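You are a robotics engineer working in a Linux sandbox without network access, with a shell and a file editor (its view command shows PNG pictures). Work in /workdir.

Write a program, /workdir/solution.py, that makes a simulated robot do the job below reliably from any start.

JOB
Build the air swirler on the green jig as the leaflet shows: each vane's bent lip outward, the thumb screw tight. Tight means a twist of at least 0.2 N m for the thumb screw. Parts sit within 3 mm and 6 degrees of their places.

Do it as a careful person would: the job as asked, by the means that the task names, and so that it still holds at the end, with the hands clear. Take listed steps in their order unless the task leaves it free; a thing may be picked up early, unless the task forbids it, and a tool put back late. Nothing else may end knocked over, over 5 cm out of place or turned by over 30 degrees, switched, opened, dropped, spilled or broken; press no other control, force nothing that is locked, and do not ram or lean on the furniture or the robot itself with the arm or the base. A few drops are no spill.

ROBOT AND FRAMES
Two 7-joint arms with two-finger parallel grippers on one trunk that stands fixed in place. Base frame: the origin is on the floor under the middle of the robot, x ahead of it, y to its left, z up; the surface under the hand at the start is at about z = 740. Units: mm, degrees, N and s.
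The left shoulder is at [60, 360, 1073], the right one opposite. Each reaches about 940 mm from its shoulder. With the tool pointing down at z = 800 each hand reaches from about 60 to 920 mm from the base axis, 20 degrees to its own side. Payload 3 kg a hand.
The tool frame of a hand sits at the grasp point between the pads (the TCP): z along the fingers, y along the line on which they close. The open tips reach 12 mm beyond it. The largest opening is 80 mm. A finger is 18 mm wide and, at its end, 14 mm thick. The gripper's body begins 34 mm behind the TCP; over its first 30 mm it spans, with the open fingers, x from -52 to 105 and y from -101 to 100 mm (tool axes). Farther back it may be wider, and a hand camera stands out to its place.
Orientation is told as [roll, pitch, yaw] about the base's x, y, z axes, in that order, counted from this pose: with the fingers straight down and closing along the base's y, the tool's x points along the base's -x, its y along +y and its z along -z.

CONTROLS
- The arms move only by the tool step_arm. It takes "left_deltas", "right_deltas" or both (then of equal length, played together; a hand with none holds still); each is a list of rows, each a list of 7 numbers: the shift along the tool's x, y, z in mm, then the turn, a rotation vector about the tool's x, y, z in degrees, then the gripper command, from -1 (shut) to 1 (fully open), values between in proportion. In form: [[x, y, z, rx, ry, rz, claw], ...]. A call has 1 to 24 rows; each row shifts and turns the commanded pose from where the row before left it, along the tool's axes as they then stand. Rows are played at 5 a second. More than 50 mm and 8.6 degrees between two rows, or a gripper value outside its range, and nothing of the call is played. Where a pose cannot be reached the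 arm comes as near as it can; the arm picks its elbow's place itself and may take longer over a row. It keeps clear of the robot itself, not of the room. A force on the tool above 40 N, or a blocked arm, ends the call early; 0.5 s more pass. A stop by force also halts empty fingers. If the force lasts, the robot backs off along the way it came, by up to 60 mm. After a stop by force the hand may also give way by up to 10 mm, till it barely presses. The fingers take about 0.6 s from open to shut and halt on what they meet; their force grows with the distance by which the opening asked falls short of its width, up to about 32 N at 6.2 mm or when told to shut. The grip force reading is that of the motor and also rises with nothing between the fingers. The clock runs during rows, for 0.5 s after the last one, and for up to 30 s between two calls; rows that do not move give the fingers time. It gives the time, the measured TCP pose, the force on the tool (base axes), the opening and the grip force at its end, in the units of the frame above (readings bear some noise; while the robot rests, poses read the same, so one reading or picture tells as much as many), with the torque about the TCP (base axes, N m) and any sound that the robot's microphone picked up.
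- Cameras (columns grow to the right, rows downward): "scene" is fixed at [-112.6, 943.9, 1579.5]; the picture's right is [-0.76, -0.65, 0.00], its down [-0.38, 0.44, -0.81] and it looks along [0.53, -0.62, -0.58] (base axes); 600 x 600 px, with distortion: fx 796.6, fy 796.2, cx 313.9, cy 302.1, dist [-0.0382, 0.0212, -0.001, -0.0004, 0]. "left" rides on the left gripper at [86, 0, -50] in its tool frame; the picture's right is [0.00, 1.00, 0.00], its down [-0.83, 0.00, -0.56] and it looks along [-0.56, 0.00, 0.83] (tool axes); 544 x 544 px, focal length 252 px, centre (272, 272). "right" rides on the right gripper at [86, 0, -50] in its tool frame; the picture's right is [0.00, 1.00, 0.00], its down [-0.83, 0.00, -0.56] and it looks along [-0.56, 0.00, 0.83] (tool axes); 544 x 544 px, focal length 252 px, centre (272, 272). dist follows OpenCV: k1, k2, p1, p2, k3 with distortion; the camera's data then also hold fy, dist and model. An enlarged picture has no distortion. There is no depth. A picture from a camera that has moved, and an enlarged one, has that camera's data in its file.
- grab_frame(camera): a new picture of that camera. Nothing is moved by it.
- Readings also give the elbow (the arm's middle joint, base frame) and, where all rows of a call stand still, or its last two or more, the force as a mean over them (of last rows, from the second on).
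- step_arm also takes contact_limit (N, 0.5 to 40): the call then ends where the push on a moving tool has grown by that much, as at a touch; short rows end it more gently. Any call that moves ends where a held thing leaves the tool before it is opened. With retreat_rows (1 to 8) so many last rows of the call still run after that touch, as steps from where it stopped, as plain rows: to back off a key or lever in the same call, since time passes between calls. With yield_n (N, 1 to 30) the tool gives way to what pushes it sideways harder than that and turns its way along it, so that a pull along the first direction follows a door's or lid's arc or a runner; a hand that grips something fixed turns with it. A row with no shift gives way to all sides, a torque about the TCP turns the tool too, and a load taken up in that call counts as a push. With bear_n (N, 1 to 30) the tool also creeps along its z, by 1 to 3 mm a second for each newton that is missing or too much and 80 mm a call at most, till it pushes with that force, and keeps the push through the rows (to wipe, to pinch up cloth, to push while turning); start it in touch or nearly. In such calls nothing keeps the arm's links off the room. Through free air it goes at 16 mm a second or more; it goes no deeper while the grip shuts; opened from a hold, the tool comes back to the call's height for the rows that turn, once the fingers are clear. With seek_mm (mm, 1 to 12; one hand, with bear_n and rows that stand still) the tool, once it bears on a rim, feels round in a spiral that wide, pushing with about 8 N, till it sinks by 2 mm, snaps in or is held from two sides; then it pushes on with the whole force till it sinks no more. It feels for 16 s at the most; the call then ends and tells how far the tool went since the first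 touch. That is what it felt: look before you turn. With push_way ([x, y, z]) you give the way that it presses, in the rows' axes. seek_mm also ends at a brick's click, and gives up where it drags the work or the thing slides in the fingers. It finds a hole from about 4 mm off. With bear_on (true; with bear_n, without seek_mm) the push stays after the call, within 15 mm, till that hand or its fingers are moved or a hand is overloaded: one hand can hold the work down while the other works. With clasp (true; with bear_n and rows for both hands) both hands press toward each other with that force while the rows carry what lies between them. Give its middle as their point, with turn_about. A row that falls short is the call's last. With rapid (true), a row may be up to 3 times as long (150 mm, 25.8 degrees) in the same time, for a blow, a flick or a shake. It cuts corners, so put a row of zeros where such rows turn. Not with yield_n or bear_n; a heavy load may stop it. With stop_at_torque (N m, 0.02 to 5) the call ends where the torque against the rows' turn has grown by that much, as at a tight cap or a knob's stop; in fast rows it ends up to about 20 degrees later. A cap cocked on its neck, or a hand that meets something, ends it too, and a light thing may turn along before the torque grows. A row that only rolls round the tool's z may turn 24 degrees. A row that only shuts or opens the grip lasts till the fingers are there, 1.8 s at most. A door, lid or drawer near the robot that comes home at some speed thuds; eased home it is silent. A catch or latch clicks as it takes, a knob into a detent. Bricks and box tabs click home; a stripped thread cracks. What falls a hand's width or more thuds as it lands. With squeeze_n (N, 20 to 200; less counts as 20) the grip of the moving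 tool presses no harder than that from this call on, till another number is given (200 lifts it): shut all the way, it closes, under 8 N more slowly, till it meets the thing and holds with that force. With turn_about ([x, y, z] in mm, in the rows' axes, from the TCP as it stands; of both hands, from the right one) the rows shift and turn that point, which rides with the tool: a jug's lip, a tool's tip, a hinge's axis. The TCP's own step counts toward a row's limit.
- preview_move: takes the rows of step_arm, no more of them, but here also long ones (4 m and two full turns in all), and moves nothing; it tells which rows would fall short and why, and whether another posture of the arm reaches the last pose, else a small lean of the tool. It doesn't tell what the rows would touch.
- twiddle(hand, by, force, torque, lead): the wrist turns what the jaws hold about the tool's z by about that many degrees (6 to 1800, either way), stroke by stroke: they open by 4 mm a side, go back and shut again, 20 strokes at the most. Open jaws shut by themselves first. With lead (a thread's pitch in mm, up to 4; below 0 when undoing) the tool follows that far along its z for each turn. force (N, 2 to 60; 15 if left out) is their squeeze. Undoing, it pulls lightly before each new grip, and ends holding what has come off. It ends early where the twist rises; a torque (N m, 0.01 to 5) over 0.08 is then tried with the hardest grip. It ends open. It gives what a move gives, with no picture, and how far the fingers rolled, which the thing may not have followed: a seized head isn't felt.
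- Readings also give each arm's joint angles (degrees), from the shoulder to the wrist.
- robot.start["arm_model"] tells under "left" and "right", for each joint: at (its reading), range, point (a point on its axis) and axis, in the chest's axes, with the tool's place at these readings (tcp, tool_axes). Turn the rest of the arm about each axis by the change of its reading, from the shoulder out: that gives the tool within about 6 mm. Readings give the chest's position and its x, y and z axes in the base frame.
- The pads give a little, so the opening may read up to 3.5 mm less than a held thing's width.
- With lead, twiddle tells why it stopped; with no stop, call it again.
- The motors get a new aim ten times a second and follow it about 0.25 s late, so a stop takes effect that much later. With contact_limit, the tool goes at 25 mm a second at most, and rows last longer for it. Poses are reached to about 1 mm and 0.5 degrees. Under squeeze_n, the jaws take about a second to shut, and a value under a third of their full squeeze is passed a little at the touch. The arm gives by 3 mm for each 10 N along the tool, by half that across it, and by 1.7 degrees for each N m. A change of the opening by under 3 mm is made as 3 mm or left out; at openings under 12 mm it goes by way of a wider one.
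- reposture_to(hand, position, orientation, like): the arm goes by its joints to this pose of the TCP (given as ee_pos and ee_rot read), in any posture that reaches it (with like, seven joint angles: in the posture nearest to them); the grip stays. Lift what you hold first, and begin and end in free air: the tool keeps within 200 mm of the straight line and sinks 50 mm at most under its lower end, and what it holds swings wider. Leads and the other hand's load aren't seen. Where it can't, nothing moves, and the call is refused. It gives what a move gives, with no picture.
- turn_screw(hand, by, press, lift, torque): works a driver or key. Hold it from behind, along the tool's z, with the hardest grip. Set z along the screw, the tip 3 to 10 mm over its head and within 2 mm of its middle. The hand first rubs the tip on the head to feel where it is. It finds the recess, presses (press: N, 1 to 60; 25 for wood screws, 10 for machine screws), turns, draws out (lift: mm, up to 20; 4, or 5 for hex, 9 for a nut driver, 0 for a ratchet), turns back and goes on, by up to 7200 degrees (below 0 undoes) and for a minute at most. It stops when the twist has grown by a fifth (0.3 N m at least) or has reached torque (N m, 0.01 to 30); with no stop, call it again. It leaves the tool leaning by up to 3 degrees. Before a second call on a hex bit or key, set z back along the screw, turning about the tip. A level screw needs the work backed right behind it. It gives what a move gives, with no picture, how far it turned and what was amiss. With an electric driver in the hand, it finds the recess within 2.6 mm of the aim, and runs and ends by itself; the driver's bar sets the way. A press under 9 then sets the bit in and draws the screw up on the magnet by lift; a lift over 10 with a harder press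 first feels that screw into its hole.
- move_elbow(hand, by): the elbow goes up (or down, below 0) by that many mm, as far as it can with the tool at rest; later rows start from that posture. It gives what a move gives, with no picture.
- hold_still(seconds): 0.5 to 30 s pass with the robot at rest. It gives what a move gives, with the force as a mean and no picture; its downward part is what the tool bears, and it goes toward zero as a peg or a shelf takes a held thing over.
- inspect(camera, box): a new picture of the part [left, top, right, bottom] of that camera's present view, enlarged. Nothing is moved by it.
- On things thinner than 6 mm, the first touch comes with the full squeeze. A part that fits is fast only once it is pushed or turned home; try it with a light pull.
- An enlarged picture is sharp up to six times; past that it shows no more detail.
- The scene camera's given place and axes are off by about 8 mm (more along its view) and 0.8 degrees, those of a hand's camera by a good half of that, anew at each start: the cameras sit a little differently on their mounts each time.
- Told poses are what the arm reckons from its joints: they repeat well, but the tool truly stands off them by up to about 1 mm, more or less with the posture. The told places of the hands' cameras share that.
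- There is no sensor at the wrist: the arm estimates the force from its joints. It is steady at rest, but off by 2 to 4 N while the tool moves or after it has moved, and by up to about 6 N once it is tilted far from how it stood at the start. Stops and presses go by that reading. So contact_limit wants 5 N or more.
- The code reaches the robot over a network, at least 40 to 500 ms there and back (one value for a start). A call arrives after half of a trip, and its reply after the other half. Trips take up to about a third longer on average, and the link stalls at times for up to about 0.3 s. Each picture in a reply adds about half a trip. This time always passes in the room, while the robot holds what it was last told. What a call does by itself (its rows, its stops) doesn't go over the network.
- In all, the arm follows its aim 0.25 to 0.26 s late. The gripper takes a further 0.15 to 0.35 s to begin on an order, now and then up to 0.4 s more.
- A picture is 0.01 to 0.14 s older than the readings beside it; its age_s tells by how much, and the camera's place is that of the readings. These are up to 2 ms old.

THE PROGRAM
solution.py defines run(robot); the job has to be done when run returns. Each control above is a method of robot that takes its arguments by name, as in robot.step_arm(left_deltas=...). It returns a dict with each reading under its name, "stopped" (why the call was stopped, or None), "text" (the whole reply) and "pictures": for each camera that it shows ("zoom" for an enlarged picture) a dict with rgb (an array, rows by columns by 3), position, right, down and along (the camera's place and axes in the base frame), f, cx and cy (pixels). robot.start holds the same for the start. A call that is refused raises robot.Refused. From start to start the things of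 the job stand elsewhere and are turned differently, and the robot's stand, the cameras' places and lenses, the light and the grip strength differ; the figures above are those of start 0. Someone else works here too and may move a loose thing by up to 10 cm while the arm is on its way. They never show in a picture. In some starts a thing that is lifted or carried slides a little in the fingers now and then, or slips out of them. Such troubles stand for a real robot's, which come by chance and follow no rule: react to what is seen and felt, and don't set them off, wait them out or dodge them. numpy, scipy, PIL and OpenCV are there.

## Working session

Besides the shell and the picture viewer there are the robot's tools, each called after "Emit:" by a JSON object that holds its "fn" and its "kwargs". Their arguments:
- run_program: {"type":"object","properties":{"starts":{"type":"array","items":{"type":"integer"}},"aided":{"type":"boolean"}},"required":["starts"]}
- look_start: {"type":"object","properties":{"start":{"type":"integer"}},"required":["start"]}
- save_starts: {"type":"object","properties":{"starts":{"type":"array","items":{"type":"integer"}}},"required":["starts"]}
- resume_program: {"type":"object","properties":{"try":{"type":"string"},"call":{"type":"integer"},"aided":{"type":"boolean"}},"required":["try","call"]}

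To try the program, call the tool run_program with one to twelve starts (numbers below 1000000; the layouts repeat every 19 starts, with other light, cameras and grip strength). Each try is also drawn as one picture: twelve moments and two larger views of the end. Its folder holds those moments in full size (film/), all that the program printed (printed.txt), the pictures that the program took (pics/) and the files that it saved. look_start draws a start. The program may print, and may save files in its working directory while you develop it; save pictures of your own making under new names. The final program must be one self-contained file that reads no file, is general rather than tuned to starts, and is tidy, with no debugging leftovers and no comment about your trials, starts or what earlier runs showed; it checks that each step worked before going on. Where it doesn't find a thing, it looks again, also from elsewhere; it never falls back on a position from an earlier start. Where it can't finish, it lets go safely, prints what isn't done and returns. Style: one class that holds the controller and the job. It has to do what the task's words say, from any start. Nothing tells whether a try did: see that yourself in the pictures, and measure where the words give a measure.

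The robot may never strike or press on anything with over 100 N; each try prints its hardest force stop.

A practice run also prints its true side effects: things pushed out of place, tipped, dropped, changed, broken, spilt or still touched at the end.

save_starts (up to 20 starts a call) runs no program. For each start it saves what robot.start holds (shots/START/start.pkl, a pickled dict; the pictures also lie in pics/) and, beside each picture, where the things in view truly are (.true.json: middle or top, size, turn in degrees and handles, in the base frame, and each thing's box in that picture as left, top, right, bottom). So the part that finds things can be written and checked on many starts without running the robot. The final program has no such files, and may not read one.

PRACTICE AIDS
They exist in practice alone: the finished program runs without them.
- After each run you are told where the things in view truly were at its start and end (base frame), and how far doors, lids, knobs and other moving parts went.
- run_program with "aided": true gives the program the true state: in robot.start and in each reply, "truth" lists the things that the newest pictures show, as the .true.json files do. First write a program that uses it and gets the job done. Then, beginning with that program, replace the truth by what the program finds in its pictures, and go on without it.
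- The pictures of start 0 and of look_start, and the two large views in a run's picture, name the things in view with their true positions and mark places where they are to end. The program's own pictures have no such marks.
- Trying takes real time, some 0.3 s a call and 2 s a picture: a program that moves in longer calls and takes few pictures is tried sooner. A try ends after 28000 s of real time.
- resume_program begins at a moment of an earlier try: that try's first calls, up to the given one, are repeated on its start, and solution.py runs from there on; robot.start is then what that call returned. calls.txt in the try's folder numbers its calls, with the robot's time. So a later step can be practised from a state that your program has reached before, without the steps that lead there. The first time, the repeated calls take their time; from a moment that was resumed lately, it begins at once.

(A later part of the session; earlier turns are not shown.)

```bash
cd /workdir; cat src/20_motion.py; cat dev/harness.py; cat dev/build.sh; cat dev/sim.py
```

```text
class SwirlerJob:
    """The controller of both arms and the job that they do."""

    def __init__(self, robot):
        self.robot = robot
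        self.reading = dict(robot.start)
        self.claw = {hand: 1.0 for hand in HANDS}
        self.aim = {hand: self.tool(hand) for hand in HANDS}
        self.arm = {hand: self.read_arm_model(hand) for hand in HANDS}
        self.lens = robot.start["pictures"]
        self.mount = {hand: MOUNT for hand in HANDS}
        self.models = {**MODELS, **{name: MODELS["vane"] for name in VANES}}
        self.place = {}
        self.ever = {kind: np.zeros(CELLS.shape[:2], bool) for kind in ("bare", "blue", "yellow")}
        self.table = None
        self.grip = {}
        self.lost = {}
        self.misses = collections.Counter()
        self.checked = set()

    # ---------------------------------------------------------------- kinematics

    def read_arm_model(self, hand):
        model = self.robot.start["arm_model"][hand]
        chest = frame(*self.robot.start["chest axes"], self.robot.start["chest position"])
        return SimpleNamespace(
            at=np.array(model["at"]), limits=np.array(model["range"]), points=placed(chest, model["point"]),
            axes=unit(np.array(model["axis"]) @ chest[:3, :3].T),
            tool=chest @ frame(*unit(model["tool_axes"]), model["tcp"]),
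            side=1.0 if hand == "left" else -1.0)

    def forward(self, hand, joints):
        """The tool's pose at these joint angles, and its Jacobian per degree."""
        arm = self.arm[hand]
        rot, offset = np.eye(3), np.zeros(3)
        axes, points = np.empty((7, 3)), np.empty((7, 3))
        for i, angle in enumerate(np.radians(joints - arm.at)):
            axes[i], points[i] = rot @ arm.axes[i], rot @ arm.points[i] + offset
            rot = rot @ cv2.Rodrigues(arm.axes[i] * angle)[0]
            offset = points[i] - rot @ arm.points[i]
        pose = frame(*rot.T, offset) @ arm.tool
        return pose, np.vstack([np.radians(np.cross(axes, pose[:3, 3] - points).T), axes.T])

    def rough_posture(self, hand, pose):
        """A first guess at the joint angles for a pose, and at the mm of reach left over."""
        arm = self.arm[hand]
        wrist = placed(pose, [0, 0, -WRIST_TO_TOOL]) - arm.points[0]
        azimuth = math.degrees(math.atan2(wrist[1], wrist[0]))
        middle = arm.limits[6].mean()
        roll = middle + wrapped(arm.side * (tilt_and_yaw(pose)[1] - azimuth) - middle)
        return (np.array([-arm.side * azimuth, 35, 0, 90, 0, 55, roll]),
                UPPER_ARM + FOREARM - math.hypot(norm(wrist[:2]) - WRIST_OFFSET, wrist[2]))

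    def strain(self, hand, pose):
        """How awkward a pose is for the arm; infinite if it is plainly out of reach."""
        joints, spare = self.rough_posture(hand, pose)
        if spare < -15 or lean(pose) > 62:
            return math.inf
        roll = joints[6] - self.arm[hand].limits[6].mean()
        return 0.3 * max(0.0, 35 - spare) + (roll / 55) ** 2 + 0.25 * lean(pose)

    def posture(self, hand, pose):
        """The elbow-up joint angles for a pose and the mm of reach left over; no angles if it is out of reach."""
        arm = self.arm[hand]
        joints, spare = self.rough_posture(hand, pose)
        if spare < -25:
            return None, spare
        free, upright = [0, 1, 3, 4, 5, 6], joints.copy()
        for _ in range(25):
            now, jacobian = self.forward(hand, joints)
            error = np.r_[pose[:3, 3] - now[:3, 3], np.degrees(cv2.Rodrigues(pose[:3, :3] @ now[:3, :3].T)[0][:, 0])]
            if norm(error) < 0.3:
                break
            step = np.linalg.lstsq(jacobian[:, free], error, rcond=1e-4)[0]
            joints[free] += step * min(1.0, 25 / np.abs(step).max())
            joints[3] = max(joints[3], 28.0)
        else:
            return None, min(spare, -1.0)
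        bend = math.radians(joints[3] - STRAIGHT_ELBOW)
        spare = UPPER_ARM + FOREARM - math.hypot(UPPER_ARM + FOREARM * math.cos(bend), FOREARM * math.sin(bend))
        inside = np.all(([joints, upright] > arm.limits[:, 0] + 6) & ([joints, upright] < arm.limits[:, 1] - 6))
        return (joints if inside and joints[5] > 10 and abs(joints[4]) < 100 else None), spare

    def reaches(self, hand, pose, spare=3.0):
        """Whether the arm reaches a pose, with the hand keeping out of the unseen room beyond the table's ends."""
        across, ends = placed(pose, gripper(80).points)[:, 1], self.table.points[:, 1]
        if across.min() < ends.min() - 18 or across.max() > ends.max() + 18:
            return False
        joints, left_over = self.posture(hand, pose)
        return joints is not None and left_over >= spare

    # ---------------------------------------------------------------- controls

    def call(self, control, **arguments):
        reply = getattr(self.robot, control)(**arguments)
        if "time_s" in reply:
            self.reading = reply
        return reply

    def tool(self, hand):
        pose = shift(*self.reading[hand + "_ee_pos"])
        pose[:3, :3] = Rotation.from_euler("xyz", self.reading[hand + "_ee_rot"], degrees=True).as_matrix()
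        return pose @ DOWN

    def opening(self, hand):
        return self.reading[hand + "_opening"]

    def force(self, hand):
        return np.array(self.reading.get(hand + "_mean force", self.reading[hand + "_ft_force"]))

    def path(self, hand, start, goal, stride, swing):
        """Poses along the straight line, with the wrist rolling the way that its joint range allows."""
        (first_tilt, first_yaw), (last_tilt, last_yaw) = tilt_and_yaw(start), tilt_and_yaw(goal)
        first, last = self.rough_posture(hand, start)[0], self.rough_posture(hand, goal)[0]
        roll = wrapped(last_yaw - first_yaw)
        if abs(roll) > 15:
            wrist = self.reading[hand + "_joint angles"][6]
            wrist += wrapped(first[6] - wrist)
            roll += 360 * round((self.arm[hand].side * (last[6] - wrist - last[0] + first[0]) - roll) / 360)
        way = goal[:3, 3] - start[:3, 3]
        tilt = norm(last_tilt - first_tilt)
        swept = math.hypot(tilt, roll) if lean(start) + lean(goal) < 10 else tilt + abs(roll)
        count = max(1, math.ceil(max(norm(way) / stride, swept / swing)))
        return [shift(*start[:3, 3] + way * share) @ turn(*first_tilt + (last_tilt - first_tilt) * share)
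                @ turn(z=first_yaw + roll * share) @ DOWN for share in np.arange(1, count + 1) / count]

    def play(self, hand, poses, **options):
        """Plays the poses as rows; False if the call was stopped or fell short."""
        rows, last = [], self.aim[hand]
        for pose in poses:
            step = inv(last) @ pose
            rows.append([*map(float, step[:3, 3]), *map(float, rotation_vector(step)), self.claw[hand]])
            last = pose
        for i in range(0, len(rows), 24):
            reply = self.call("step_arm", **{hand + "_deltas": rows[i:i + 24]}, **options)
            if reply["stopped"] or "out of reach" in reply["text"]:
                self.aim[hand] = self.tool(hand)
                return False
        self.aim[hand] = last
        return True

    def move(self, hand, *goals, stride=45.0, swing=8.0, rest=2, **options):
        poses, start = [], self.aim[hand]
        for goal in goals:
            poses += self.path(hand, start, goal, stride, swing)
            start = goal
        return self.play(hand, poses + [start] * rest, **options)

    def set_opening(self, hand, opening, rest=1, **options):
        self.claw[hand] = float(np.clip(opening / 40 - 1, -1, 1))
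        return self.play(hand, [self.aim[hand]] * (1 + rest), **options)


import pickle, time, traceback
np.set_printoptions(suppress=True, linewidth=200)
LOG = open('log.txt', 'w'); N = [0]; CALLS = [0]; JOB = [None]; LIMIT = [2600]; TAG = ['']
class Halt(BaseException): pass
def X6(P): return ' '.join('%.1f' % a for a in np.r_[P[:3, 3], rotation_vector(P)])
def log(*a): print('%5.0f c%d' % (JOB[0].reading.get('time_s', 0), CALLS[0]), *a, file=LOG, flush=True)
def brief(a):
    if isinstance(a, np.ndarray) and a.shape == (4, 4): return '<%.0f %.0f %.0f h%.0f l%.0f>' % (*a[:3, 3], heading(a), min(lean(a), 180 - lean(a)))
    if isinstance(a, np.ndarray): return str(a.round(1)) if a.size < 8 else '[..]'
    if isinstance(a, SimpleNamespace): return 'grip' + brief(a.pose) if hasattr(a, 'dip') else 'view'
    if isinstance(a, (tuple, list)): return '(' + ' '.join(map(brief, a)) + ')' if len(a) < 7 else '[%d]' % len(a)
    return str(a)
def dump(j):
    d = {k: v for k, v in vars(j).items() if k not in ('robot', 'reading', 'models')}
    d['bins'] = {k: m for k, m in j.models.items() if k.startswith('bin')}; d['ever'] = {k: np.packbits(v) for k, v in j.ever.items()}
    d['lens'] = {h: {**j.lens[h], 'rgb': np.zeros((544, 1))} for h in HANDS}; d['N'] = N[0]
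    d['start'] = {k: v for k, v in j.robot.start.items() if k not in ('pictures', 'truth')}
    pickle.dump(d, open('s%d.pkl' % CALLS[0], 'wb'))
def restore(robot, path):
    d = pickle.load(open(path, 'rb')); robot.start['pictures'] = d['lens']
    for k, v in d.pop('start').items(): robot.start.setdefault(k, v)
    j = SwirlerJob(robot); j.models.update(d.pop('bins')); N[0] = d.pop('N'); CALLS[0] = int(path.split('/s')[-1][:-4])
    d['ever'] = {k: np.unpackbits(v)[:CELLS[..., 0].size].reshape(CELLS.shape[:2]).astype(bool) for k, v in d['ever'].items()}
    d['checked'] |= {'comb'} if path < '/workdir/runs/028' else set(); d['grip'] = d['grip'] if isinstance(d.get('grip'), dict) else {}
    vars(j).update(d)
    if j.table is None and j.ever['bare'].any(): j.table = slab(max(patches(j.ever['bare'], 0), key=len), 1)
    return j
def wrap(name):
    f = getattr(SwirlerJob, name)
    def g(self, *a, **k):
        if name == 'next_step':
            if self.reading['time_s'] > LIMIT[0]: raise Halt('time')
            dump(self)
            try: return f(self)
            except Exception as e:
                log('SETBACK', e if isinstance(e, RuntimeError) else traceback.format_exc())
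                if not isinstance(e, RuntimeError): print('ODD', repr(e))
                raise
        log('>', name, *map(brief, a)); t = time.process_time()
        try: r = f(self, *a, **k)
        except Exception as e: log('!', name, repr(e)); raise
        t = time.process_time() - t
        if r is not None or t > 8: log('<', name, brief(r), 'cpu %.1f' % t)
        return r
    setattr(SwirlerJob, name, g)
for _n in 'next_step calibrate survey find_comb take seat lower bring plan_laying locate hand_over show lay set_aside move_away make_room fetch_early unseat_vane check_vanes lose tighten drag clear_hands'.split():
    if hasattr(SwirlerJob, _n): wrap(_n)
_call = SwirlerJob.call; DROP = [0, 1]; RNG = [None]; TRAVEL = [0]
_travel = SwirlerJob.follow_route
def travel(self, *a, **k):
    TRAVEL[0] += 1
    try: return _travel(self, *a, **k)
    finally: TRAVEL[0] -= 1
SwirlerJob.follow_route = travel
_best = best_pose
def best_pose(views, name, model, *a):
    pose, q = _best(views, name, model, *a); log('  best v%d' % views[0].n, name, 'q%.2f' % q, brief(placed(pose, model.middle)), X6(pose))
    for view in views: paint(view, model, pose, view.around, q)
    return pose, q
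def paint(view, model, pose, around, q):
    for p in project(view, seen_edges(view, model, pose, around)[:, :3]): cv2.circle(view.drawn, tuple(np.round(p * 16).astype(int).tolist()), 12, (0, 255, 0) if q > .5 else (255, 0, 255), -1, cv2.LINE_AA, 4)
    cv2.imwrite('v%03d.jpg' % view.n, view.drawn[..., ::-1])
def call(self, control, **k):
    h = 'left' if 'left_deltas' in k else 'right'
    if DROP[0] and control == 'step_arm' and len(k) == 1 and self.on(h) and TRAVEL[0] and len(k[h + '_deltas']) > 6 and RNG[0].random() < DROP[0] * (1 if self.on(h)[0] in VANES else DROP[1]) * (0.3 if self.grip[h].dip else 1):
        rows = k[h + '_deltas']; n = RNG[0].integers(0, len(rows) - 2); wide = min(1., (self.grip[h].width + 14) / 40 - 1)
        rows = rows[:n] + [r[:6] + [wide] for r in rows[n:n + 2]] + [[0] * 6 + [wide]]
        _call(self, control, **{h + '_deltas': rows[:24]}); r = _call(self, control, **{h + '_deltas': [[0] * 6 + [-1.]] * 3}); CALLS[0] += 2
        log('DROPPED', self.on(h)[0], brief(self.tool(h))); return {**r, 'stopped': 'dropped'}
    if self.reading['time_s'] > LIMIT[0] + 150: raise Halt('time')
    r = _call(self, control, **k); CALLS[0] += 1
    if control == 'reposture_to': log('  joints', r[k['hand'] + '_joint angles'])
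    if r.get('stopped') or 'out of reach' in r['text'] or 'bear_n' in k or control not in ('step_arm', 'inspect', 'grab_frame'):
        log('  call', control, str(r.get('stopped'))[:90], '|', ' '.join(l for l in r['text'].split('\n') if not l.startswith(('left_', 'right_', 'chest', 'time_s', 'left joints allow', 'right joints allow', 'stopped')))[:300])
    if 'contact_limit' in k and len(next(v for n, v in k.items() if 'deltas' in n)) > 6:
        h = 'left' if 'left_deltas' in k else 'right'; log('  eased', brief(self.tool(h)[:3, 3]), 'F', self.force(h), 'open', self.opening(h))
    if control == 'step_arm' and self.claw[h] == -1 and not np.any(np.abs(np.array(k[h + '_deltas'])[:, :6]) > 1e-6) and len(k) == 1: log('  shut', h, self.opening(h))
    return r
SwirlerJob.call = call
_offset = SwirlerJob.offset
def offset(self, *a):
    r = _offset(self, *a); log('  offset', r.round(2)); return r
SwirlerJob.offset = offset
_view = SwirlerJob.as_view
def as_view(self, *a):
    v = _view(self, *a); N[0] += 1; v.n = N[0]; v.drawn = v.rgb.copy()
    d = {k: x for k, x in vars(v).items() if k not in ('cache', 'drawn', 'around', 'on_table')}
    pickle.dump((d, dict(place=self.place, models={k: m for k, m in self.models.items() if k.startswith('bin')}, read={k: x for k, x in self.reading.items() if k != 'pictures'})), open('v%03d.pkl' % v.n, 'wb'))
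    cv2.imwrite('v%03d.jpg' % v.n, v.drawn[..., ::-1]); return v
SwirlerJob.as_view = as_view
_fit = SwirlerJob.fit
def fit(self, view, name, start, *a, **k):
    pose, q = _fit(self, view, name, start, *a, **k)
    log('  fit v%d' % view.n, name, 'q%.2f' % q, 'd', X6(inv(start) @ pose), brief(pose))
    paint(view, self.models[name], pose, self.in_the_way(view, name), q)
    return pose, q
SwirlerJob.fit = fit
_mount = find_mount
def find_mount(views):
    m, q = _mount(views); log('  mount q%.2f' % q, X6(inv(MOUNT) @ m)); return m, q
def go(job):
    RNG[0] = np.random.default_rng(int(abs(job.reading['left_ee_pos'][0] * 1000 + job.reading['right_ee_pos'][1] * 77)))
    try:
        job.build(); log('END'); print('END', job.reading['time_s'])
    except BaseException as e:
        log(traceback.format_exc()); print('CRASH', repr(e))
def run(robot):
    JOB[0] = restore(robot, RESUME) if RESUME else SwirlerJob(robot); go(JOB[0])
cd /workdir; cat src/[0-8]*.py dev/harness.py > solution.py; if [ -n "$1" ]; then echo "RESUME = '/workdir/runs/$1.pkl'" >> solution.py; else echo "RESUME = None" >> solution.py; fi; python3 -c "compile(open('solution.py').read(),'s','exec')"
"""offline import of the whole program, and loading of dumped states"""
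import sys, pickle, glob, re, json, time
_src=''.join(open(f).read() for f in sorted(glob.glob('/workdir/src/[0-8]*.py')))
open('/tmp/prog.py','w').write(_src); exec(compile(_src,'/tmp/prog.py','exec'))
np.set_printoptions(suppress=True,linewidth=200)
def X6(P): return np.r_[P[:3,3],rotation_vector(P)].round(1)
def P6(x): return shift(*x[:3])@turn(*x[3:6])
class Fake:
    Refused=RuntimeError
def state(path):
    d=pickle.load(open('/workdir/runs/'+path+'.pkl','rb')); r=Fake(); r.start=d.pop('start'); r.start['pictures']=d['lens']
    j=SwirlerJob(r); j.models.update(d.pop('bins')); d.pop('N')
    d['ever']={k:np.unpackbits(v)[:CELLS[...,0].size].reshape(CELLS.shape[:2]).astype(bool) for k,v in d['ever'].items()}
    d['grip'] = d['grip'] if isinstance(d.get('grip'), dict) else {}
    vars(j).update(d)
    if j.table is None and j.ever['bare'].any(): j.table=slab(max(patches(j.ever['bare'],0),key=len),1)
    return j
def load(path):
    d,r=pickle.load(open('/workdir/runs/'+path+'.pkl','rb')); v=SimpleNamespace(**d); v.read=r; v.cache={}; return v
def draw(im,v,E,col=(0,255,0),k=1):
    for p in project(v,E[:,:3]): cv2.circle(im,tuple(np.round(((p+.5)*k-.5)*16).astype(int).tolist()),12,col,-1,cv2.LINE_AA,4)
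    return im
def tile(ims,cols,out='/workdir/pics/a.png',size=None):
    if size: ims=[cv2.resize(i,(size,int(size*i.shape[0]/i.shape[1])),interpolation=cv2.INTER_AREA if size<i.shape[1] else cv2.INTER_CUBIC) for i in ims]
    h=max(i.shape[0] for i in ims); w=max(i.shape[1] for i in ims)
    o=np.zeros((h*((len(ims)+cols-1)//cols),w*cols,3),'u1')
    for k,i in enumerate(ims): o[h*(k//cols):h*(k//cols)+i.shape[0],w*(k%cols):w*(k%cols)+i.shape[1]]=i if i.ndim==3 else i[...,None]
    cv2.imwrite(out,o[...,::-1])
def case(run,n,name,count=4):
    """the job and the views of a search that began with view n"""
    S=sorted(glob.glob('/workdir/runs/%s/s*.pkl'%run),key=lambda p:int(p.split('/s')[-1][:-4])); j=state(S[-1][14:-4]); V=[]
    for k in range(n,n+count):
        v=load('%s/v%03d'%(run,k)); j.place=dict(v.read['place']); j.reading=v.read['read']; v.around=j.in_the_way(v,name); v.on_table=facing(v,j.table); V.append(v)
    return j,V
```

```bash
cd /workdir/runs; ls 035_start160 | head -30; ls 035_start160/pics | tail -90 | head -70 | tr '\n' ' '; sed -n 245,275p 035_start160/calls.txt | cut -c1-260
```

```text
calls.txt
film
film.png
pics
printed.txt
solution.py
407_zoom.json 407_zoom.png 409_zoom.json 409_zoom.png 411_zoom.json 411_zoom.png 413_zoom.json 413_zoom.png 415_zoom.json 415_zoom.png 425_zoom.json 425_zoom.png 427_zoom.json 427_zoom.png 429_zoom.json 429_zoom.png 431_zoom.json 431_zoom.png 433_zoom.json 433_zoom.png 435_zoom.json 435_zoom.png 437_zoom.json 437_zoom.png 439_zoom.json 439_zoom.png 449_zoom.json 449_zoom.png 451_zoom.json 451_zoom.png 453_zoom.json 453_zoom.png 455_zoom.json 455_zoom.png 457_zoom.json 457_zoom.png 459_zoom.json 459_zoom.png 462_zoom.json 462_zoom.png 464_zoom.json 464_zoom.png 473_zoom.json 473_zoom.png 475_zoom.json 475_zoom.png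 477_zoom.json 477_zoom.png 480_zoom.json 480_zoom.png 482_zoom.json 482_zoom.png 484_zoom.json 484_zoom.png 486_zoom.json 486_zoom.png 488_zoom.json 488_zoom.png 491_zoom.json 491_zoom.png 501_zoom.json 501_zoom.png 512_zoom.json 512_zoom.png 517_zoom.json 517_zoom.png 519_zoom.json 519_zoom.png 521_zoom.json 521_zoom.png 245 459.8 s step_arm
246 461.6 s step_arm
247 463.0 s step_arm
248 468.7 s step_arm
249 470.3 s step_arm
250 470.6 s inspect
251 472.8 s step_arm
252 474.2 s step_arm
253 475.6 s step_arm
254 477.0 s step_arm
255 478.4 s step_arm
256 482.0 s step_arm
257 484.6 s step_arm
258 486.0 s step_arm
259 487.6 s step_arm
260 487.9 s inspect
261 489.6 s step_arm
262 494.0 s step_arm
263 494.3 s inspect
264 496.9 s step_arm
265 497.2 s inspect
266 499.9 s step_arm
267 500.2 s inspect
268 502.8 s step_arm
269 503.1 s inspect
270 509.9 s step_arm
271 510.2 s inspect
272 512.9 s step_arm
273 513.2 s inspect
274 515.8 s step_arm
275 516.1 s inspect
```

```bash
cd /workdir/runs; cat 035_start160/printed.txt; ls 035_start160/pics | grep png | awk -F_ '$1>=275 && $1<=312' | tr '\n' ' '; sed -n 225,260p 035_start160/calls.txt | tr '\n' ';'; echo; grep -E "^ +[0-9]+ c" 038_start160/log.txt | tail -50 | cut -c1-220
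```

```text
Setback: the thumb screw does not show in its seat
Setback: the thumb screw is not where it was
284_zoom.png 292_zoom.png 303_zoom.png 306_zoom.png 308_zoom.png 310_zoom.png 225 414.3 s inspect;226 417.4 s step_arm;227 419.0 s step_arm;228 421.4 s step_arm;229 423.2 s step_arm;230 424.6 s step_arm;231 429.6 s step_arm;232 429.9 s inspect;233 432.1 s step_arm;234 435.1 s step_arm;235 436.9 s step_arm;236 438.4 s step_arm;237 439.9 s step_arm;238 441.4 s step_arm;239 445.2 s step_arm;240 450.9 s step_arm;241 452.3 s step_arm;242 452.7 s inspect;243 455.7 s step_arm;244 457.4 s step_arm;245 459.8 s step_arm;246 461.6 s step_arm;247 463.0 s step_arm;248 468.7 s step_arm;249 470.3 s step_arm;250 470.6 s inspect;251 472.8 s step_arm;252 474.2 s step_arm;253 475.6 s step_arm;254 477.0 s step_arm;255 478.4 s step_arm;256 482.0 s step_arm;257 484.6 s step_arm;258 486.0 s step_arm;259 487.6 s step_arm;260 487.9 s inspect;
  397 c214   eased [538.4  56.3 759.9] F [ 1.41 -0.33 -1.42] open 63.7
  399 c215   shut right 48.1
  400 c216 > seat right flame cone shroud plate <0 0 14 h-30 l0>
  404 c218   fit v49 flame cone q0.91 d -0.6 0.3 0.3 -0.2 -0.2 0.0 <650 71 839 h-59 l0>
  404 c218   fit v49 shroud plate q0.94 d -0.1 -0.1 0.7 -0.1 -0.1 -0.9 <651 70 800 h-30 l0>
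  404 c218 > lower right <651 69 833 h-90 l15> 4.5 [-5.2  0.1 19. ]
  406 c219   offset [-0.02  0.75  1.18]
  408 c220   offset [-0.02  0.45  0.28]
  409 c221   offset [-0.22  0.15  0.08]
  411 c222   eased [650.5  69.5 833. ] F [ 0.65 -0.61 -1.46] open 48.1
  411 c222   offset [-0.12  0.05 -0.42]
  411 c222   offset [-0.12  0.05 -0.42]
  411 c222 < lower True cpu 0.0
  416 c226   fit v50 shroud plate q0.97 d 0.2 -0.4 0.3 -0.2 -0.1 -0.0 <651 69 800 h-30 l0>
  416 c226   fit v50 flame cone q0.96 d 0.1 -0.3 -0.3 -0.1 -0.3 -0.0 <650 69 813 h-60 l0>
  416 c226 < bring True cpu 1.4
  416 c226 > bring thumb screw
  416 c226 > plan_laying thumb screw [24]
  416 c226 < plan_laying (right grip<1 0 3 h180 l15> None <470 0 754 h45 l0>) cpu 0.6
  416 c226 > take right thumb screw grip<1 0 3 h180 l15>
  425 c230   fit v51 thumb screw q0.91 d -3.1 0.8 0.2 0.0 0.1 -0.6 <665 -39 754 h-50 l0>
  428 c231   offset [-0.37  0.16  0.98]
  430 c232   offset [0.26 0.26 0.3 ]
  432 c233   eased [665.  -39.  757.4] F [-0.54 -0.14 -1.26] open 40.0
  434 c234   shut right 26.2
  436 c235 > lay right thumb screw <470 0 754 h45 l0>
  440 c236   call step_arm stopped in row 19 (right hand): the held thing left the tool; the commanded pose is now th | 
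  440 c236 > lose thumb screw
  440 c236 ! lay RuntimeError('the thumb screw slipped out of the fingers')
  440 c236 ! bring RuntimeError('the thumb screw slipped out of the fingers')
  440 c236 SETBACK the thumb screw slipped out of the fingers
  440 c236 > clear_hands
  442 c237 > locate thumb screw
  456 c246   best v52 thumb screw q0.64 [416.5 -55.4 751. ] 429.2 -48.6 756.7 -15.2 125.9 -74.5
  479 c256   best v56 thumb screw q0.75 [417.9 -55.  750.5] 431.0 -48.2 755.5 18.8 28.3 -146.4
  479 c256 < locate None cpu 11.5
  479 c256 > bring thumb screw
  479 c256 > plan_laying thumb screw [24]
  479 c256 < plan_laying (left grip<-1 -0 4 h24 l22> None <470 -30 754 h45 l0>) cpu 0.3
  479 c256 > take left thumb screw grip<-1 -0 4 h24 l22>
  490 c259   fit v60 thumb screw q0.83 d 0.0 -0.1 -0.5 -0.0 -0.1 0.6 <431 -48 755 h-152 l25>
  493 c260   offset [-0.22 -0.15  4.36]
  495 c261   offset [-0.28  0.15  2.8 ]
  497 c262   eased [430.9 -49.4 762.8] F [-0.55  0.12  1.94] open 43.7
  499 c263   shut left 28.3
  500 c264 > lay left thumb screw <470 -30 754 h45 l0>
  508 c267   fit v61 thumb screw q0.93 d 0.1 0.0 0.1 0.0 -1.5 0.3 <470 -30 782 h46 l2>
  513 c269   eased [468.7 -31.9 763. ] F [-0.07 -0.59  2.23] open 28.3
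  518 c272 < bring True cpu 0.6
  518 c272 Traceback (most recent call last):
```

```bash
cd /workdir; python3 -c "
import cv2,numpy as np
ims=[cv2.resize(cv2.imread('runs/035_start160/pics/%s_zoom.png'%n),(600,600)) for n in ('284','292','303')]
cv2.imwrite('pics/a.png',np.hstack(ims))"; cat runs/035_start160/pics/292_zoom.json
```

```text
{"position": [601.0, 157.8, 863.2], "right": [0.8697, 0.4935, -0.0029], "down": [0.0959, -0.1632, 0.982], "along": [0.4841, -0.8543, -0.1893], "f": 524.0, "cx": 269.9, "cy": 226.3, "age_s": 0.038}
```

View /workdir/pics/a.png

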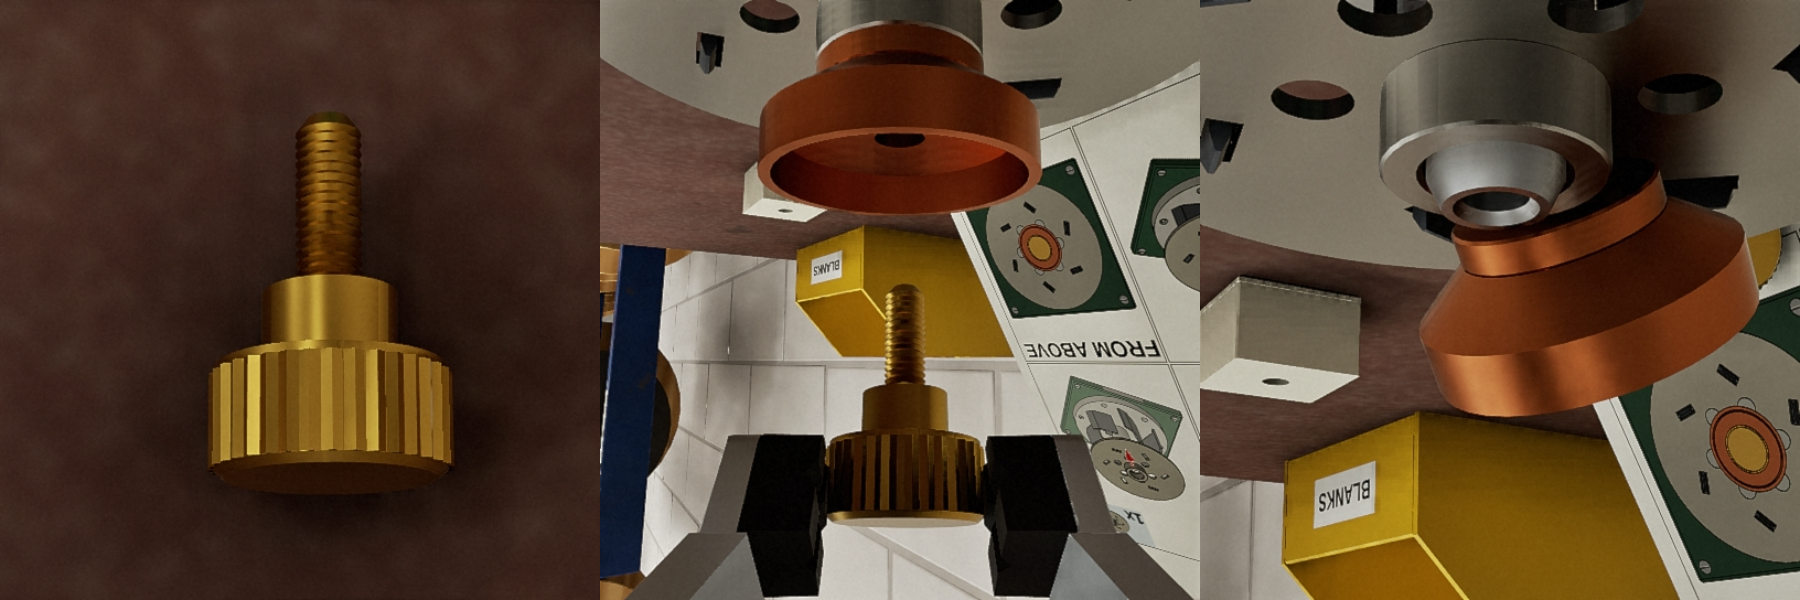

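```bash
cd /workdir/runs; for f in */log.txt; do awk -v f=$f '/> seat .* thumb screw/{p=1} p&&/fit v[0-9]+ (thumb|flame)|< lower|call step_arm/{print f, $0} /< lower|! seat/{p=0}' $f; done | grep -E "^0(2[0-9]|3)" | cut -c1-150 | sed 's/log.txt//' | head -150
```

```text
024_start58/   459 c278   fit v66 thumb screw q0.63 d -0.5 -0.1 -2.3 -0.0 -0.2 1.3 <651 118 887 h-162 l90>
024_start58/   459 c278   fit v66 thumb screw q0.27 d -0.4 -0.1 -0.4 -0.0 -0.3 1.2 <650 119 883 h-165 l90>
024_start58/   459 c278   fit v66 thumb screw q0.26 d -0.3 1.2 -1.1 0.0 0.3 -1.9 <649 118 879 h22 l90>
024_start58/   459 c278   fit v66 thumb screw q0.24 d -0.1 0.2 -1.1 0.0 1.7 -0.5 <650 118 874 h-39 l88>
024_start58/   459 c278   fit v66 thumb screw q0.16 d -0.7 -0.2 0.3 0.0 -0.2 -0.2 <649 120 871 h52 l90>
024_start58/   459 c278   fit v66 flame cone q0.91 d -0.6 0.1 0.2 -0.1 0.1 -0.0 <650 120 813 h30 l0>
024_start58/   466 c282 < lower True cpu 0.0
024_start64/  1112 c607   fit v160 thumb screw q0.74 d -0.4 0.1 -0.7 -0.0 -0.6 -0.3 <701 20 885 h-142 l89>
024_start64/  1112 c607   fit v160 thumb screw q0.27 d -0.4 0.0 -0.7 -0.0 1.2 0.1 <701 20 881 h59 l89>
024_start64/  1112 c607   fit v160 thumb screw q0.20 d 0.7 -0.2 1.6 -0.0 -0.2 0.1 <699 18 875 h-116 l90>
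024_start64/  1112 c607   fit v160 thumb screw q0.28 d -0.9 -0.3 0.7 -0.0 -0.2 0.6 <700 19 873 h-64 l90>
024_start64/  1112 c607   fit v160 thumb screw q0.13 d -0.1 0.1 -0.6 -0.0 0.3 0.1 <701 20 868 h58 l90>
024_start64/  1112 c607   fit v160 flame cone q0.85 d 0.4 -0.6 0.3 0.1 -0.0 0.0 <700 19 813 h0 l0>
024_start64/  1120 c611 < lower True cpu 0.0
025_start68/   535 c264   fit v63 thumb screw q0.69 d -0.4 0.0 -3.5 0.0 -0.5 0.8 <653 17 883 h170 l89>
025_start68/   535 c264   fit v63 thumb screw q0.35 d 0.4 0.5 2.2 -0.0 -0.7 -0.1 <650 22 878 h112 l89>
025_start68/   535 c264   fit v63 thumb screw q0.25 d -0.0 0.9 0.2 -0.0 0.5 -0.9 <650 20 874 h12 l90>
025_start68/   535 c264   fit v63 thumb screw q0.20 d 0.1 1.4 -0.1 -0.0 0.2 -1.9 <650 19 870 h29 l90>
025_start68/   535 c264   fit v63 thumb screw q0.15 d -0.7 -0.1 0.9 0.0 -0.1 -0.4 <651 21 867 h68 l90>
025_start68/   535 c264   fit v63 flame cone q0.82 d -0.5 1.2 0.2 0.0 -0.5 -0.0 <650 19 813 h75 l1>
025_start68/   548 c271   call step_arm stopped in row 6 (left hand): the force on the tool changed by as much as was asked; the c | 
025_start68/   554 c272   call step_arm stopped in row 4 (left hand): it sank and bears again, or is held from two sides; the comm | the left t
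025_start68/   554 c272 < lower True cpu 0.0
025_start69/   821 c452   fit v101 thumb screw q0.79 d -0.1 0.0 -1.2 0.0 -0.7 -0.1 <652 -33 886 h89 l90>
025_start69/   821 c452   fit v101 thumb screw q0.25 d -0.1 -0.1 -0.7 0.0 0.5 0.5 <652 -32 882 h-109 l89>
025_start69/   821 c452   fit v101 thumb screw q0.19 d 0.5 -0.5 1.8 -0.0 -0.9 0.5 <652 -30 877 h145 l89>
025_start69/   821 c452   fit v101 thumb screw q0.18 d -0.2 -0.5 -0.2 -0.0 -0.7 0.7 <653 -32 874 h163 l90>
025_start69/   821 c452   fit v101 thumb screw q0.14 d 0.0 -0.6 1.4 -0.0 -1.1 0.4 <652 -30 870 h132 l89>
025_start69/   821 c452   fit v101 flame cone q0.87 d -0.1 0.1 0.0 0.2 -0.1 0.0 <651 -31 813 h30 l0>
025_start69/   829 c456 < lower True cpu 0.0
025_start72/   680 c342   fit v87 thumb screw q0.69 d 0.5 -0.1 -0.8 0.0 -0.0 -0.3 <602 120 882 h64 l90>
025_start72/   680 c342   fit v87 thumb screw q0.27 d -0.7 -0.0 -1.5 0.0 0.7 0.2 <602 119 879 h-108 l89>
025_start72/   680 c342   fit v87 thumb screw q0.22 d 0.4 -0.2 0.7 0.0 -0.5 -0.1 <602 121 874 h112 l89>
025_start72/   680 c342   fit v87 thumb screw q0.31 d -0.2 -0.2 0.1 0.0 0.3 -0.2 <602 121 871 h-83 l90>
025_start72/   680 c342   fit v87 thumb screw q0.18 d -0.9 0.2 -0.7 0.0 1.0 -1.0 <602 120 868 h-33 l89>
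025_start72/   680 c342   fit v87 flame cone q0.91 d 1.3 -0.2 0.5 -0.1 -0.0 0.0 <601 122 813 h120 l0>
025_start72/   693 c349 < lower True cpu 0.0
025_start74/   947 c485   fit v131 thumb screw q0.61 d -0.3 -0.1 -2.3 0.0 0.5 0.8 <701 66 884 h-120 l90>
025_start74/   947 c485   fit v131 thumb screw q0.20 d 0.8 0.0 1.4 -0.0 -0.7 1.3 <699 69 879 h168 l89>
025_start74/   947 c485   fit v131 thumb screw q0.15 d 0.4 0.2 -0.3 -0.0 -0.4 0.8 <700 67 876 h161 l89>
025_start74/   947 c485   fit v131 thumb screw q0.24 d 0.6 0.8 -0.5 -0.0 0.1 -0.8 <699 67 872 h36 l90>
025_start74/   947 c485   fit v131 thumb screw q0.09 d 0.1 0.8 0.8 0.0 -0.8 -1.0 <699 68 868 h66 l89>
025_start74/   947 c485   fit v131 flame cone q0.92 d 0.9 0.6 0.5 -0.0 -0.0 0.0 <700 70 813 h29 l0>
025_start74/   954 c489   call step_arm stopped in row 7 (left hand): the force on the tool changed by as much as was asked; the c | 
025_start74/   960 c490   call step_arm stopped in row 4 (left hand): it sank and bears again, or is held from two sides; the comm | the left t
025_start74/   960 c490 < lower True cpu 0.0
025_start82/   549 c329   fit v77 thumb screw q0.64 d -0.3 -0.1 -1.8 -0.0 -0.2 1.2 <752 67 885 h-155 l90>
025_start82/   549 c329   fit v77 thumb screw q0.21 d 0.4 -0.1 0.2 -0.0 0.2 1.5 <751 69 880 h-142 l90>
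025_start82/   549 c329   fit v77 thumb screw q0.27 d -0.7 0.6 -1.8 -0.0 0.5 -0.2 <751 67 877 h-65 l89>
025_start82/   549 c329   fit v77 thumb screw q0.22 d 0.7 0.4 1.0 0.0 0.7 -0.2 <750 70 872 h-65 l89>
025_start82/   549 c329   fit v77 thumb screw q0.09 d -0.2 0.4 1.1 -0.0 -0.9 0.3 <750 70 869 h156 l89>
025_start82/   549 c329   fit v77 flame cone q0.82 d -0.1 0.6 0.5 0.1 -0.2 -0.0 <750 70 814 h60 l0>
025_start82/   559 c336   call step_arm stopped in row 8 (left hand): the force on the tool changed by as much as was asked; the c | 
025_start82/   564 c337   call step_arm stopped in row 4 (left hand): it sank and bears again, or is held from two sides; the comm | the left t
025_start82/   564 c337 < lower True cpu 0.0
026_start76/  1092 c473   fit v135 thumb screw q0.65 d -0.4 0.1 -2.1 0.0 -1.9 0.2 <652 18 884 h126 l88>
026_start76/  1092 c473   fit v135 thumb screw q0.27 d 0.3 -0.0 0.4 -0.0 -1.5 0.5 <651 20 879 h139 l89>
026_start76/  1092 c473   fit v135 thumb screw q0.31 d -0.9 0.1 -3.3 -0.0 -0.6 1.0 <652 17 877 h-172 l90>
026_start76/  1092 c473   fit v135 thumb screw q0.29 d -0.2 1.0 -1.4 -0.0 0.9 -0.8 <651 18 872 h-21 l89>
026_start76/  1092 c473   fit v135 thumb screw q0.24 d -0.1 -0.2 -0.1 0.0 -1.3 1.1 <651 20 868 h162 l89>
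026_start76/  1092 c473   fit v135 flame cone q0.88 d 0.3 -0.4 0.2 -0.2 -0.4 -0.0 <651 20 813 h90 l0>
026_start76/  1112 c481   call step_arm stopped in row 4 (left hand): it sank and bears again, or is held from two sides; the comm | the left t
026_start76/  1112 c481 < lower False cpu 0.0
026_start78/  1199 c598   fit v127 thumb screw q0.59 d -0.7 0.1 -3.0 -0.0 -0.3 0.8 <701 67 889 h-138 l90>
026_start78/  1199 c598   fit v127 thumb screw q0.22 d 0.1 -0.0 -0.9 -0.0 -0.3 1.6 <700 69 884 h-142 l90>
026_start78/  1199 c598   fit v127 thumb screw q0.24 d 0.2 0.9 0.6 -0.0 -0.5 -0.3 <699 70 880 h26 l90>
026_start78/  1199 c598   fit v127 thumb screw q0.37 d -1.1 0.5 -3.7 -0.0 1.3 0.7 <701 67 877 h-83 l88>
026_start78/  1199 c598   fit v127 thumb screw q0.18 d -0.3 0.5 1.6 0.0 -0.4 0.3 <699 71 872 h-129 l90>
026_start78/  1199 c598   fit v127 thumb screw q0.66 d -1.5 0.2 -6.3 -0.0 -3.8 0.8 <703 64 890 h132 l87>
026_start78/  1199 c598   fit v127 flame cone q0.85 d -0.2 0.5 0.4 0.1 0.0 -0.0 <700 70 813 h-0 l0>
026_start78/  1208 c603   call step_arm stopped in row 8 (left hand): the force on the tool changed by as much as was asked; the c | 
026_start78/  1214 c604   call step_arm stopped in row 4 (left hand): it sank and bears again, or is held from two sides; the comm | the left t
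026_start78/  1214 c604 < lower True cpu 0.0
026_start81/   814 c443   fit v116 thumb screw q0.69 d -0.0 -0.1 -1.7 -0.0 -0.7 0.7 <600 22 884 h-59 l89>
026_start81/   814 c443   fit v116 thumb screw q0.32 d -0.9 -0.2 -2.1 0.0 0.8 1.4 <600 23 881 h12 l89>
026_start81/   814 c443   fit v116 thumb screw q0.31 d -0.9 0.1 -3.0 -0.0 0.8 1.1 <600 23 877 h14 l89>
026_start81/   814 c443   fit v116 thumb screw q0.28 d -0.2 0.6 -0.1 -0.0 -0.4 -0.1 <600 20 872 h-113 l89>
026_start81/   814 c443   fit v116 thumb screw q0.20 d -0.5 0.3 -0.4 0.0 -0.0 0.8 <600 21 868 h-23 l90>
026_start81/   814 c443   fit v116 flame cone q0.90 d -0.5 -0.4 1.0 -0.1 -0.1 0.0 <600 20 814 h15 l0>
026_start81/   826 c450 < lower True cpu 0.0
026_start84/  1118 c548   fit v131 thumb screw q0.63 d -0.4 -0.0 -2.0 0.0 -1.4 1.0 <652 67 885 h164 l89>
026_start84/  1118 c548   fit v131 thumb screw q0.32 d 0.0 -0.2 0.1 -0.0 0.1 1.9 <651 69 881 h-149 l90>
026_start84/  1118 c548   fit v131 thumb screw q0.25 d -0.3 0.6 -1.7 -0.0 0.2 0.2 <651 67 877 h-138 l90>
026_start84/  1118 c548   fit v131 thumb screw q0.18 d 0.5 0.1 0.3 0.0 0.0 -0.0 <650 69 872 h-160 l90>
026_start84/  1118 c548   fit v131 thumb screw q0.21 d -0.8 0.8 0.6 -0.0 -0.8 -1.3 <650 69 870 h78 l89>
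026_start84/  1118 c548   fit v131 flame cone q0.84 d 0.0 0.5 0.0 0.0 -0.0 -0.0 <650 70 813 h60 l0>
026_start84/  1128 c553 < lower True cpu 0.0
026_start86/   657 c386   fit v88 thumb screw q0.63 d -0.2 0.0 -2.5 -0.0 -1.0 0.9 <701 18 885 h162 l89>
026_start86/   657 c386   fit v88 thumb screw q0.23 d 0.6 -0.2 0.2 -0.0 -0.6 1.9 <700 20 880 h-166 l89>
026_start86/   657 c386   fit v88 thumb screw q0.32 d -0.9 0.2 -3.8 -0.0 -0.6 1.2 <701 17 877 h-176 l89>
026_start86/   657 c386   fit v88 thumb screw q0.24 d 0.6 0.6 0.7 -0.0 0.1 0.1 <699 20 872 h-113 l90>
026_start86/   657 c386   fit v88 thumb screw q0.24 d 0.6 0.6 3.0 -0.0 -1.9 0.2 <698 22 868 h127 l88>
026_start86/   657 c386   fit v88 flame cone q0.83 d -1.0 -0.8 0.5 -0.1 -0.0 -0.0 <700 19 813 h30 l0>
026_start86/   666 c391 < lower True cpu 0.0
026_start90/   607 c302   fit v74 thumb screw q0.70 d 0.1 -0.1 -1.3 -0.0 -0.6 0.6 <600 69 886 h129 l89>
026_start90/   607 c302   fit v74 thumb screw q0.38 d -0.3 -0.0 -0.8 -0.0 -0.0 -0.1 <600 70 883 h5 l90>
026_start90/   607 c302   fit v74 thumb screw q0.37 d 0.2 0.1 1.2 0.0 0.0 -0.4 <599 72 878 h6 l90>
026_start90/   607 c302   fit v74 thumb screw q0.36 d 0.1 0.5 -0.2 0.0 -1.0 -1.0 <599 70 874 h49 l89>
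026_start90/   607 c302   fit v74 thumb screw q0.21 d -0.3 0.2 0.7 -0.0 0.4 -0.8 <599 71 871 h-10 l89>
026_start90/   607 c302   fit v74 flame cone q0.84 d -0.1 -0.5 -0.2 0.2 -0.1 0.0 <600 69 813 h15 l0>
026_start90/   616 c306 < lower True cpu 0.0
026_start92/   645 c377   fit v91 thumb screw q0.67 d -0.5 0.0 -2.5 0.0 -0.8 0.9 <699 67 885 h160 l89>
026_start92/   645 c377   fit v91 thumb screw q0.38 d 0.1 -0.3 -0.3 -0.0 -0.3 1.9 <699 69 880 h-167 l89>
026_start92/   645 c377   fit v91 thumb screw q0.31 d -1.0 0.1 -1.9 0.0 0.7 1.4 <699 68 877 h-131 l90>
026_start92/   645 c377   fit v91 thumb screw q0.29 d 0.5 0.1 0.8 0.0 -0.1 1.5 <698 70 872 h-162 l90>
026_start92/   645 c377   fit v91 thumb screw q0.33 d -0.6 0.4 1.6 -0.0 -0.0 0.7 <697 71 869 h-170 l90>
026_start92/   645 c377   fit v91 flame cone q0.82 d -0.3 0.0 0.3 -0.0 0.1 0.0 <699 70 813 h-15 l0>
026_start92/   657 c384 < lower True cpu 0.0
026_start94/   934 c525   fit v128 thumb screw q0.62 d -0.4 0.2 -2.3 -0.0 -1.7 0.6 <702 118 886 h139 l88>
026_start94/   934 c525   fit v128 thumb screw q0.34 d 0.3 -0.1 1.8 0.0 -0.8 1.4 <700 121 881 h-176 l89>
026_start94/   934 c525   fit v128 thumb screw q0.26 d -0.5 0.6 -1.7 0.0 -0.1 -0.6 <701 118 878 h30 l90>
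026_start94/   934 c525   fit v128 thumb screw q0.43 d 0.9 0.9 1.1 -0.0 -0.6 -0.9 <699 120 872 h56 l90>
026_start94/   934 c525   fit v128 thumb screw q0.14 d -0.1 0.4 3.2 -0.0 -1.4 -1.0 <699 122 869 h82 l89>
026_start94/   934 c525   fit v128 flame cone q0.87 d 0.4 -0.5 0.4 0.1 -0.1 -0.0 <700 120 813 h75 l0>
026_start94/   942 c529 < lower True cpu 0.0
026_start98/   523 c300   fit v74 thumb screw q0.63 d -0.5 0.1 -2.1 0.0 -0.8 0.3 <750 17 886 h147 l89>
026_start98/   523 c300   fit v74 thumb screw q0.30 d -0.0 -0.0 -0.0 -0.0 -0.1 1.5 <749 19 881 h-155 l90>
026_start98/   523 c300   fit v74 thumb screw q0.28 d -0.5 0.0 -0.9 0.0 0.1 0.9 <749 18 878 h-143 l90>
026_start98/   523 c300   fit v74 thumb screw q0.26 d 0.2 0.7 0.3 -0.0 -1.3 -1.1 <748 18 873 h82 l89>
026_start98/   523 c300   fit v74 thumb screw q0.21 d -0.0 0.1 1.7 0.0 -0.1 -0.2 <748 20 869 h58 l90>
026_start98/   523 c300   fit v74 flame cone q0.89 d -0.4 0.7 0.6 0.1 -0.1 0.0 <750 20 814 h-15 l0>
026_start98/   531 c304 < lower True cpu 0.0
026_start99/  1552 c742   call step_arm stopped in row 10 (right hand): the held thing left the tool; the commanded pose is now th | heard: thu
026_start99/  1780 c848   fit v186 thumb screw q0.64 d -0.5 -0.1 -2.2 0.0 -0.0 1.1 <802 68 884 h-167 l90>
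026_start99/  1780 c848   fit v186 thumb screw q0.28 d -0.0 0.1 -0.6 0.0 0.6 -0.6 <801 69 880 h9 l90>
026_start99/  1780 c848   fit v186 thumb screw q0.27 d -0.3 0.7 -0.8 0.0 0.4 -1.5 <801 69 876 h27 l90>
026_start99/  1780 c848   fit v186 thumb screw q0.21 d -0.5 0.6 -2.2 0.0 0.1 -1.3 <802 68 872 h36 l90>
026_start99/  1780 c848   fit v186 thumb screw q0.25 d -0.4 -0.6 0.7 0.0 -0.6 -0.0 <801 71 868 h110 l89>
026_start99/  1780 c848   fit v186 flame cone q0.94 d -0.2 0.3 -1.0 -0.1 0.0 -0.0 <801 70 812 h-15 l0>
026_start99/  1790 c852 < lower True cpu 0.0
028_start77/   694 c380   fit v90 thumb screw q0.62 d -0.3 0.1 -2.7 -0.0 -1.3 0.7 <653 118 888 h147 l89>
028_start77/   694 c380   fit v90 thumb screw q0.26 d 0.5 -0.1 0.7 -0.0 -1.1 0.8 <651 121 884 h157 l89>
028_start77/   694 c380   fit v90 thumb screw q0.23 d -0.2 0.6 -1.2 0.0 0.3 -0.2 <652 119 880 h-29 l89>
028_start77/   694 c380   fit v90 thumb screw q0.35 d -0.7 0.5 -3.3 0.0 1.3 -0.0 <653 117 877 h-53 l89>
028_start77/   694 c380   fit v90 thumb screw q0.16 d -0.4 0.1 0.5 0.0 -0.1 0.4 <651 121 873 h-133 l90>
028_start77/   694 c380   fit v90 flame cone q0.89 d -0.0 0.1 0.2 -0.0 -0.0 -0.0 <650 120 813 h180 l0>
028_start77/   706 c387 < lower True cpu 0.0
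029_start100/   519 c282   fit v66 thumb screw q0.73 d -0.1 0.0 -2.1 0.0 -0.4 -0.5 <601 18 886 h46 l90>
029_start100/   519 c282   fit v66 thumb screw q0.41 d -0.2 0.0 -0.8 0.0 0.1 -0.7 <601 19 882 h6 l90>
029_start100/   519 c282   fit v66 thumb screw q0.35 d 0.2 -0.4 0.7 0.0 -1.6 -0.0 <601 21 878 h100 l88>
029_start100/   519 c282   fit v66 thumb screw q0.26 d 0.2 -0.5 0.0 -0.0 -0.0 0.4 <601 20 874 h-169 l90>
029_start100/   519 c282   fit v66 thumb screw q0.22 d -0.3 -0.4 0.2 0.0 0.3 0.1 <601 20 870 h-60 l90>
029_start100/   519 c282   fit v66 flame cone q0.78 d -0.3 -0.7 -0.0 0.4 0.3 -0.0 <600 19 813 h15 l1>
029_start100/   527 c286 < lower True cpu 0.0
029_start101/   567 c296   fit v68 thumb screw q0.60 d -0.1 -0.1 -1.6 -0.0 -0.6 0.1 <748 69 887 h128 l89>
029_start101/   567 c296   fit v68 thumb screw q0.20 d 0.9 0.0 0.6 0.0 -1.8 -0.4 <747 71 882 h110 l88>
029_start101/   567 c296   fit v68 thumb screw q0.22 d 0.3 0.2 0.2 -0.0 -0.8 -0.2 <747 71 878 h111 l89>
029_start101/   567 c296   fit v68 thumb screw q0.19 d 0.5 0.0 0.9 -0.0 -1.7 -1.2 <747 71 874 h89 l88>
029_start101/   567 c296   fit v68 thumb screw q0.18 d -1.0 -0.8 1.5 -0.0 -0.1 2.2 <747 72 872 h-164 l89>
029_start101/   567 c296   fit v68 thumb screw q0.67 d -1.0 -0.0 -7.2 -0.0 -4.9 0.6 <751 64 888 h126 l85>
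```

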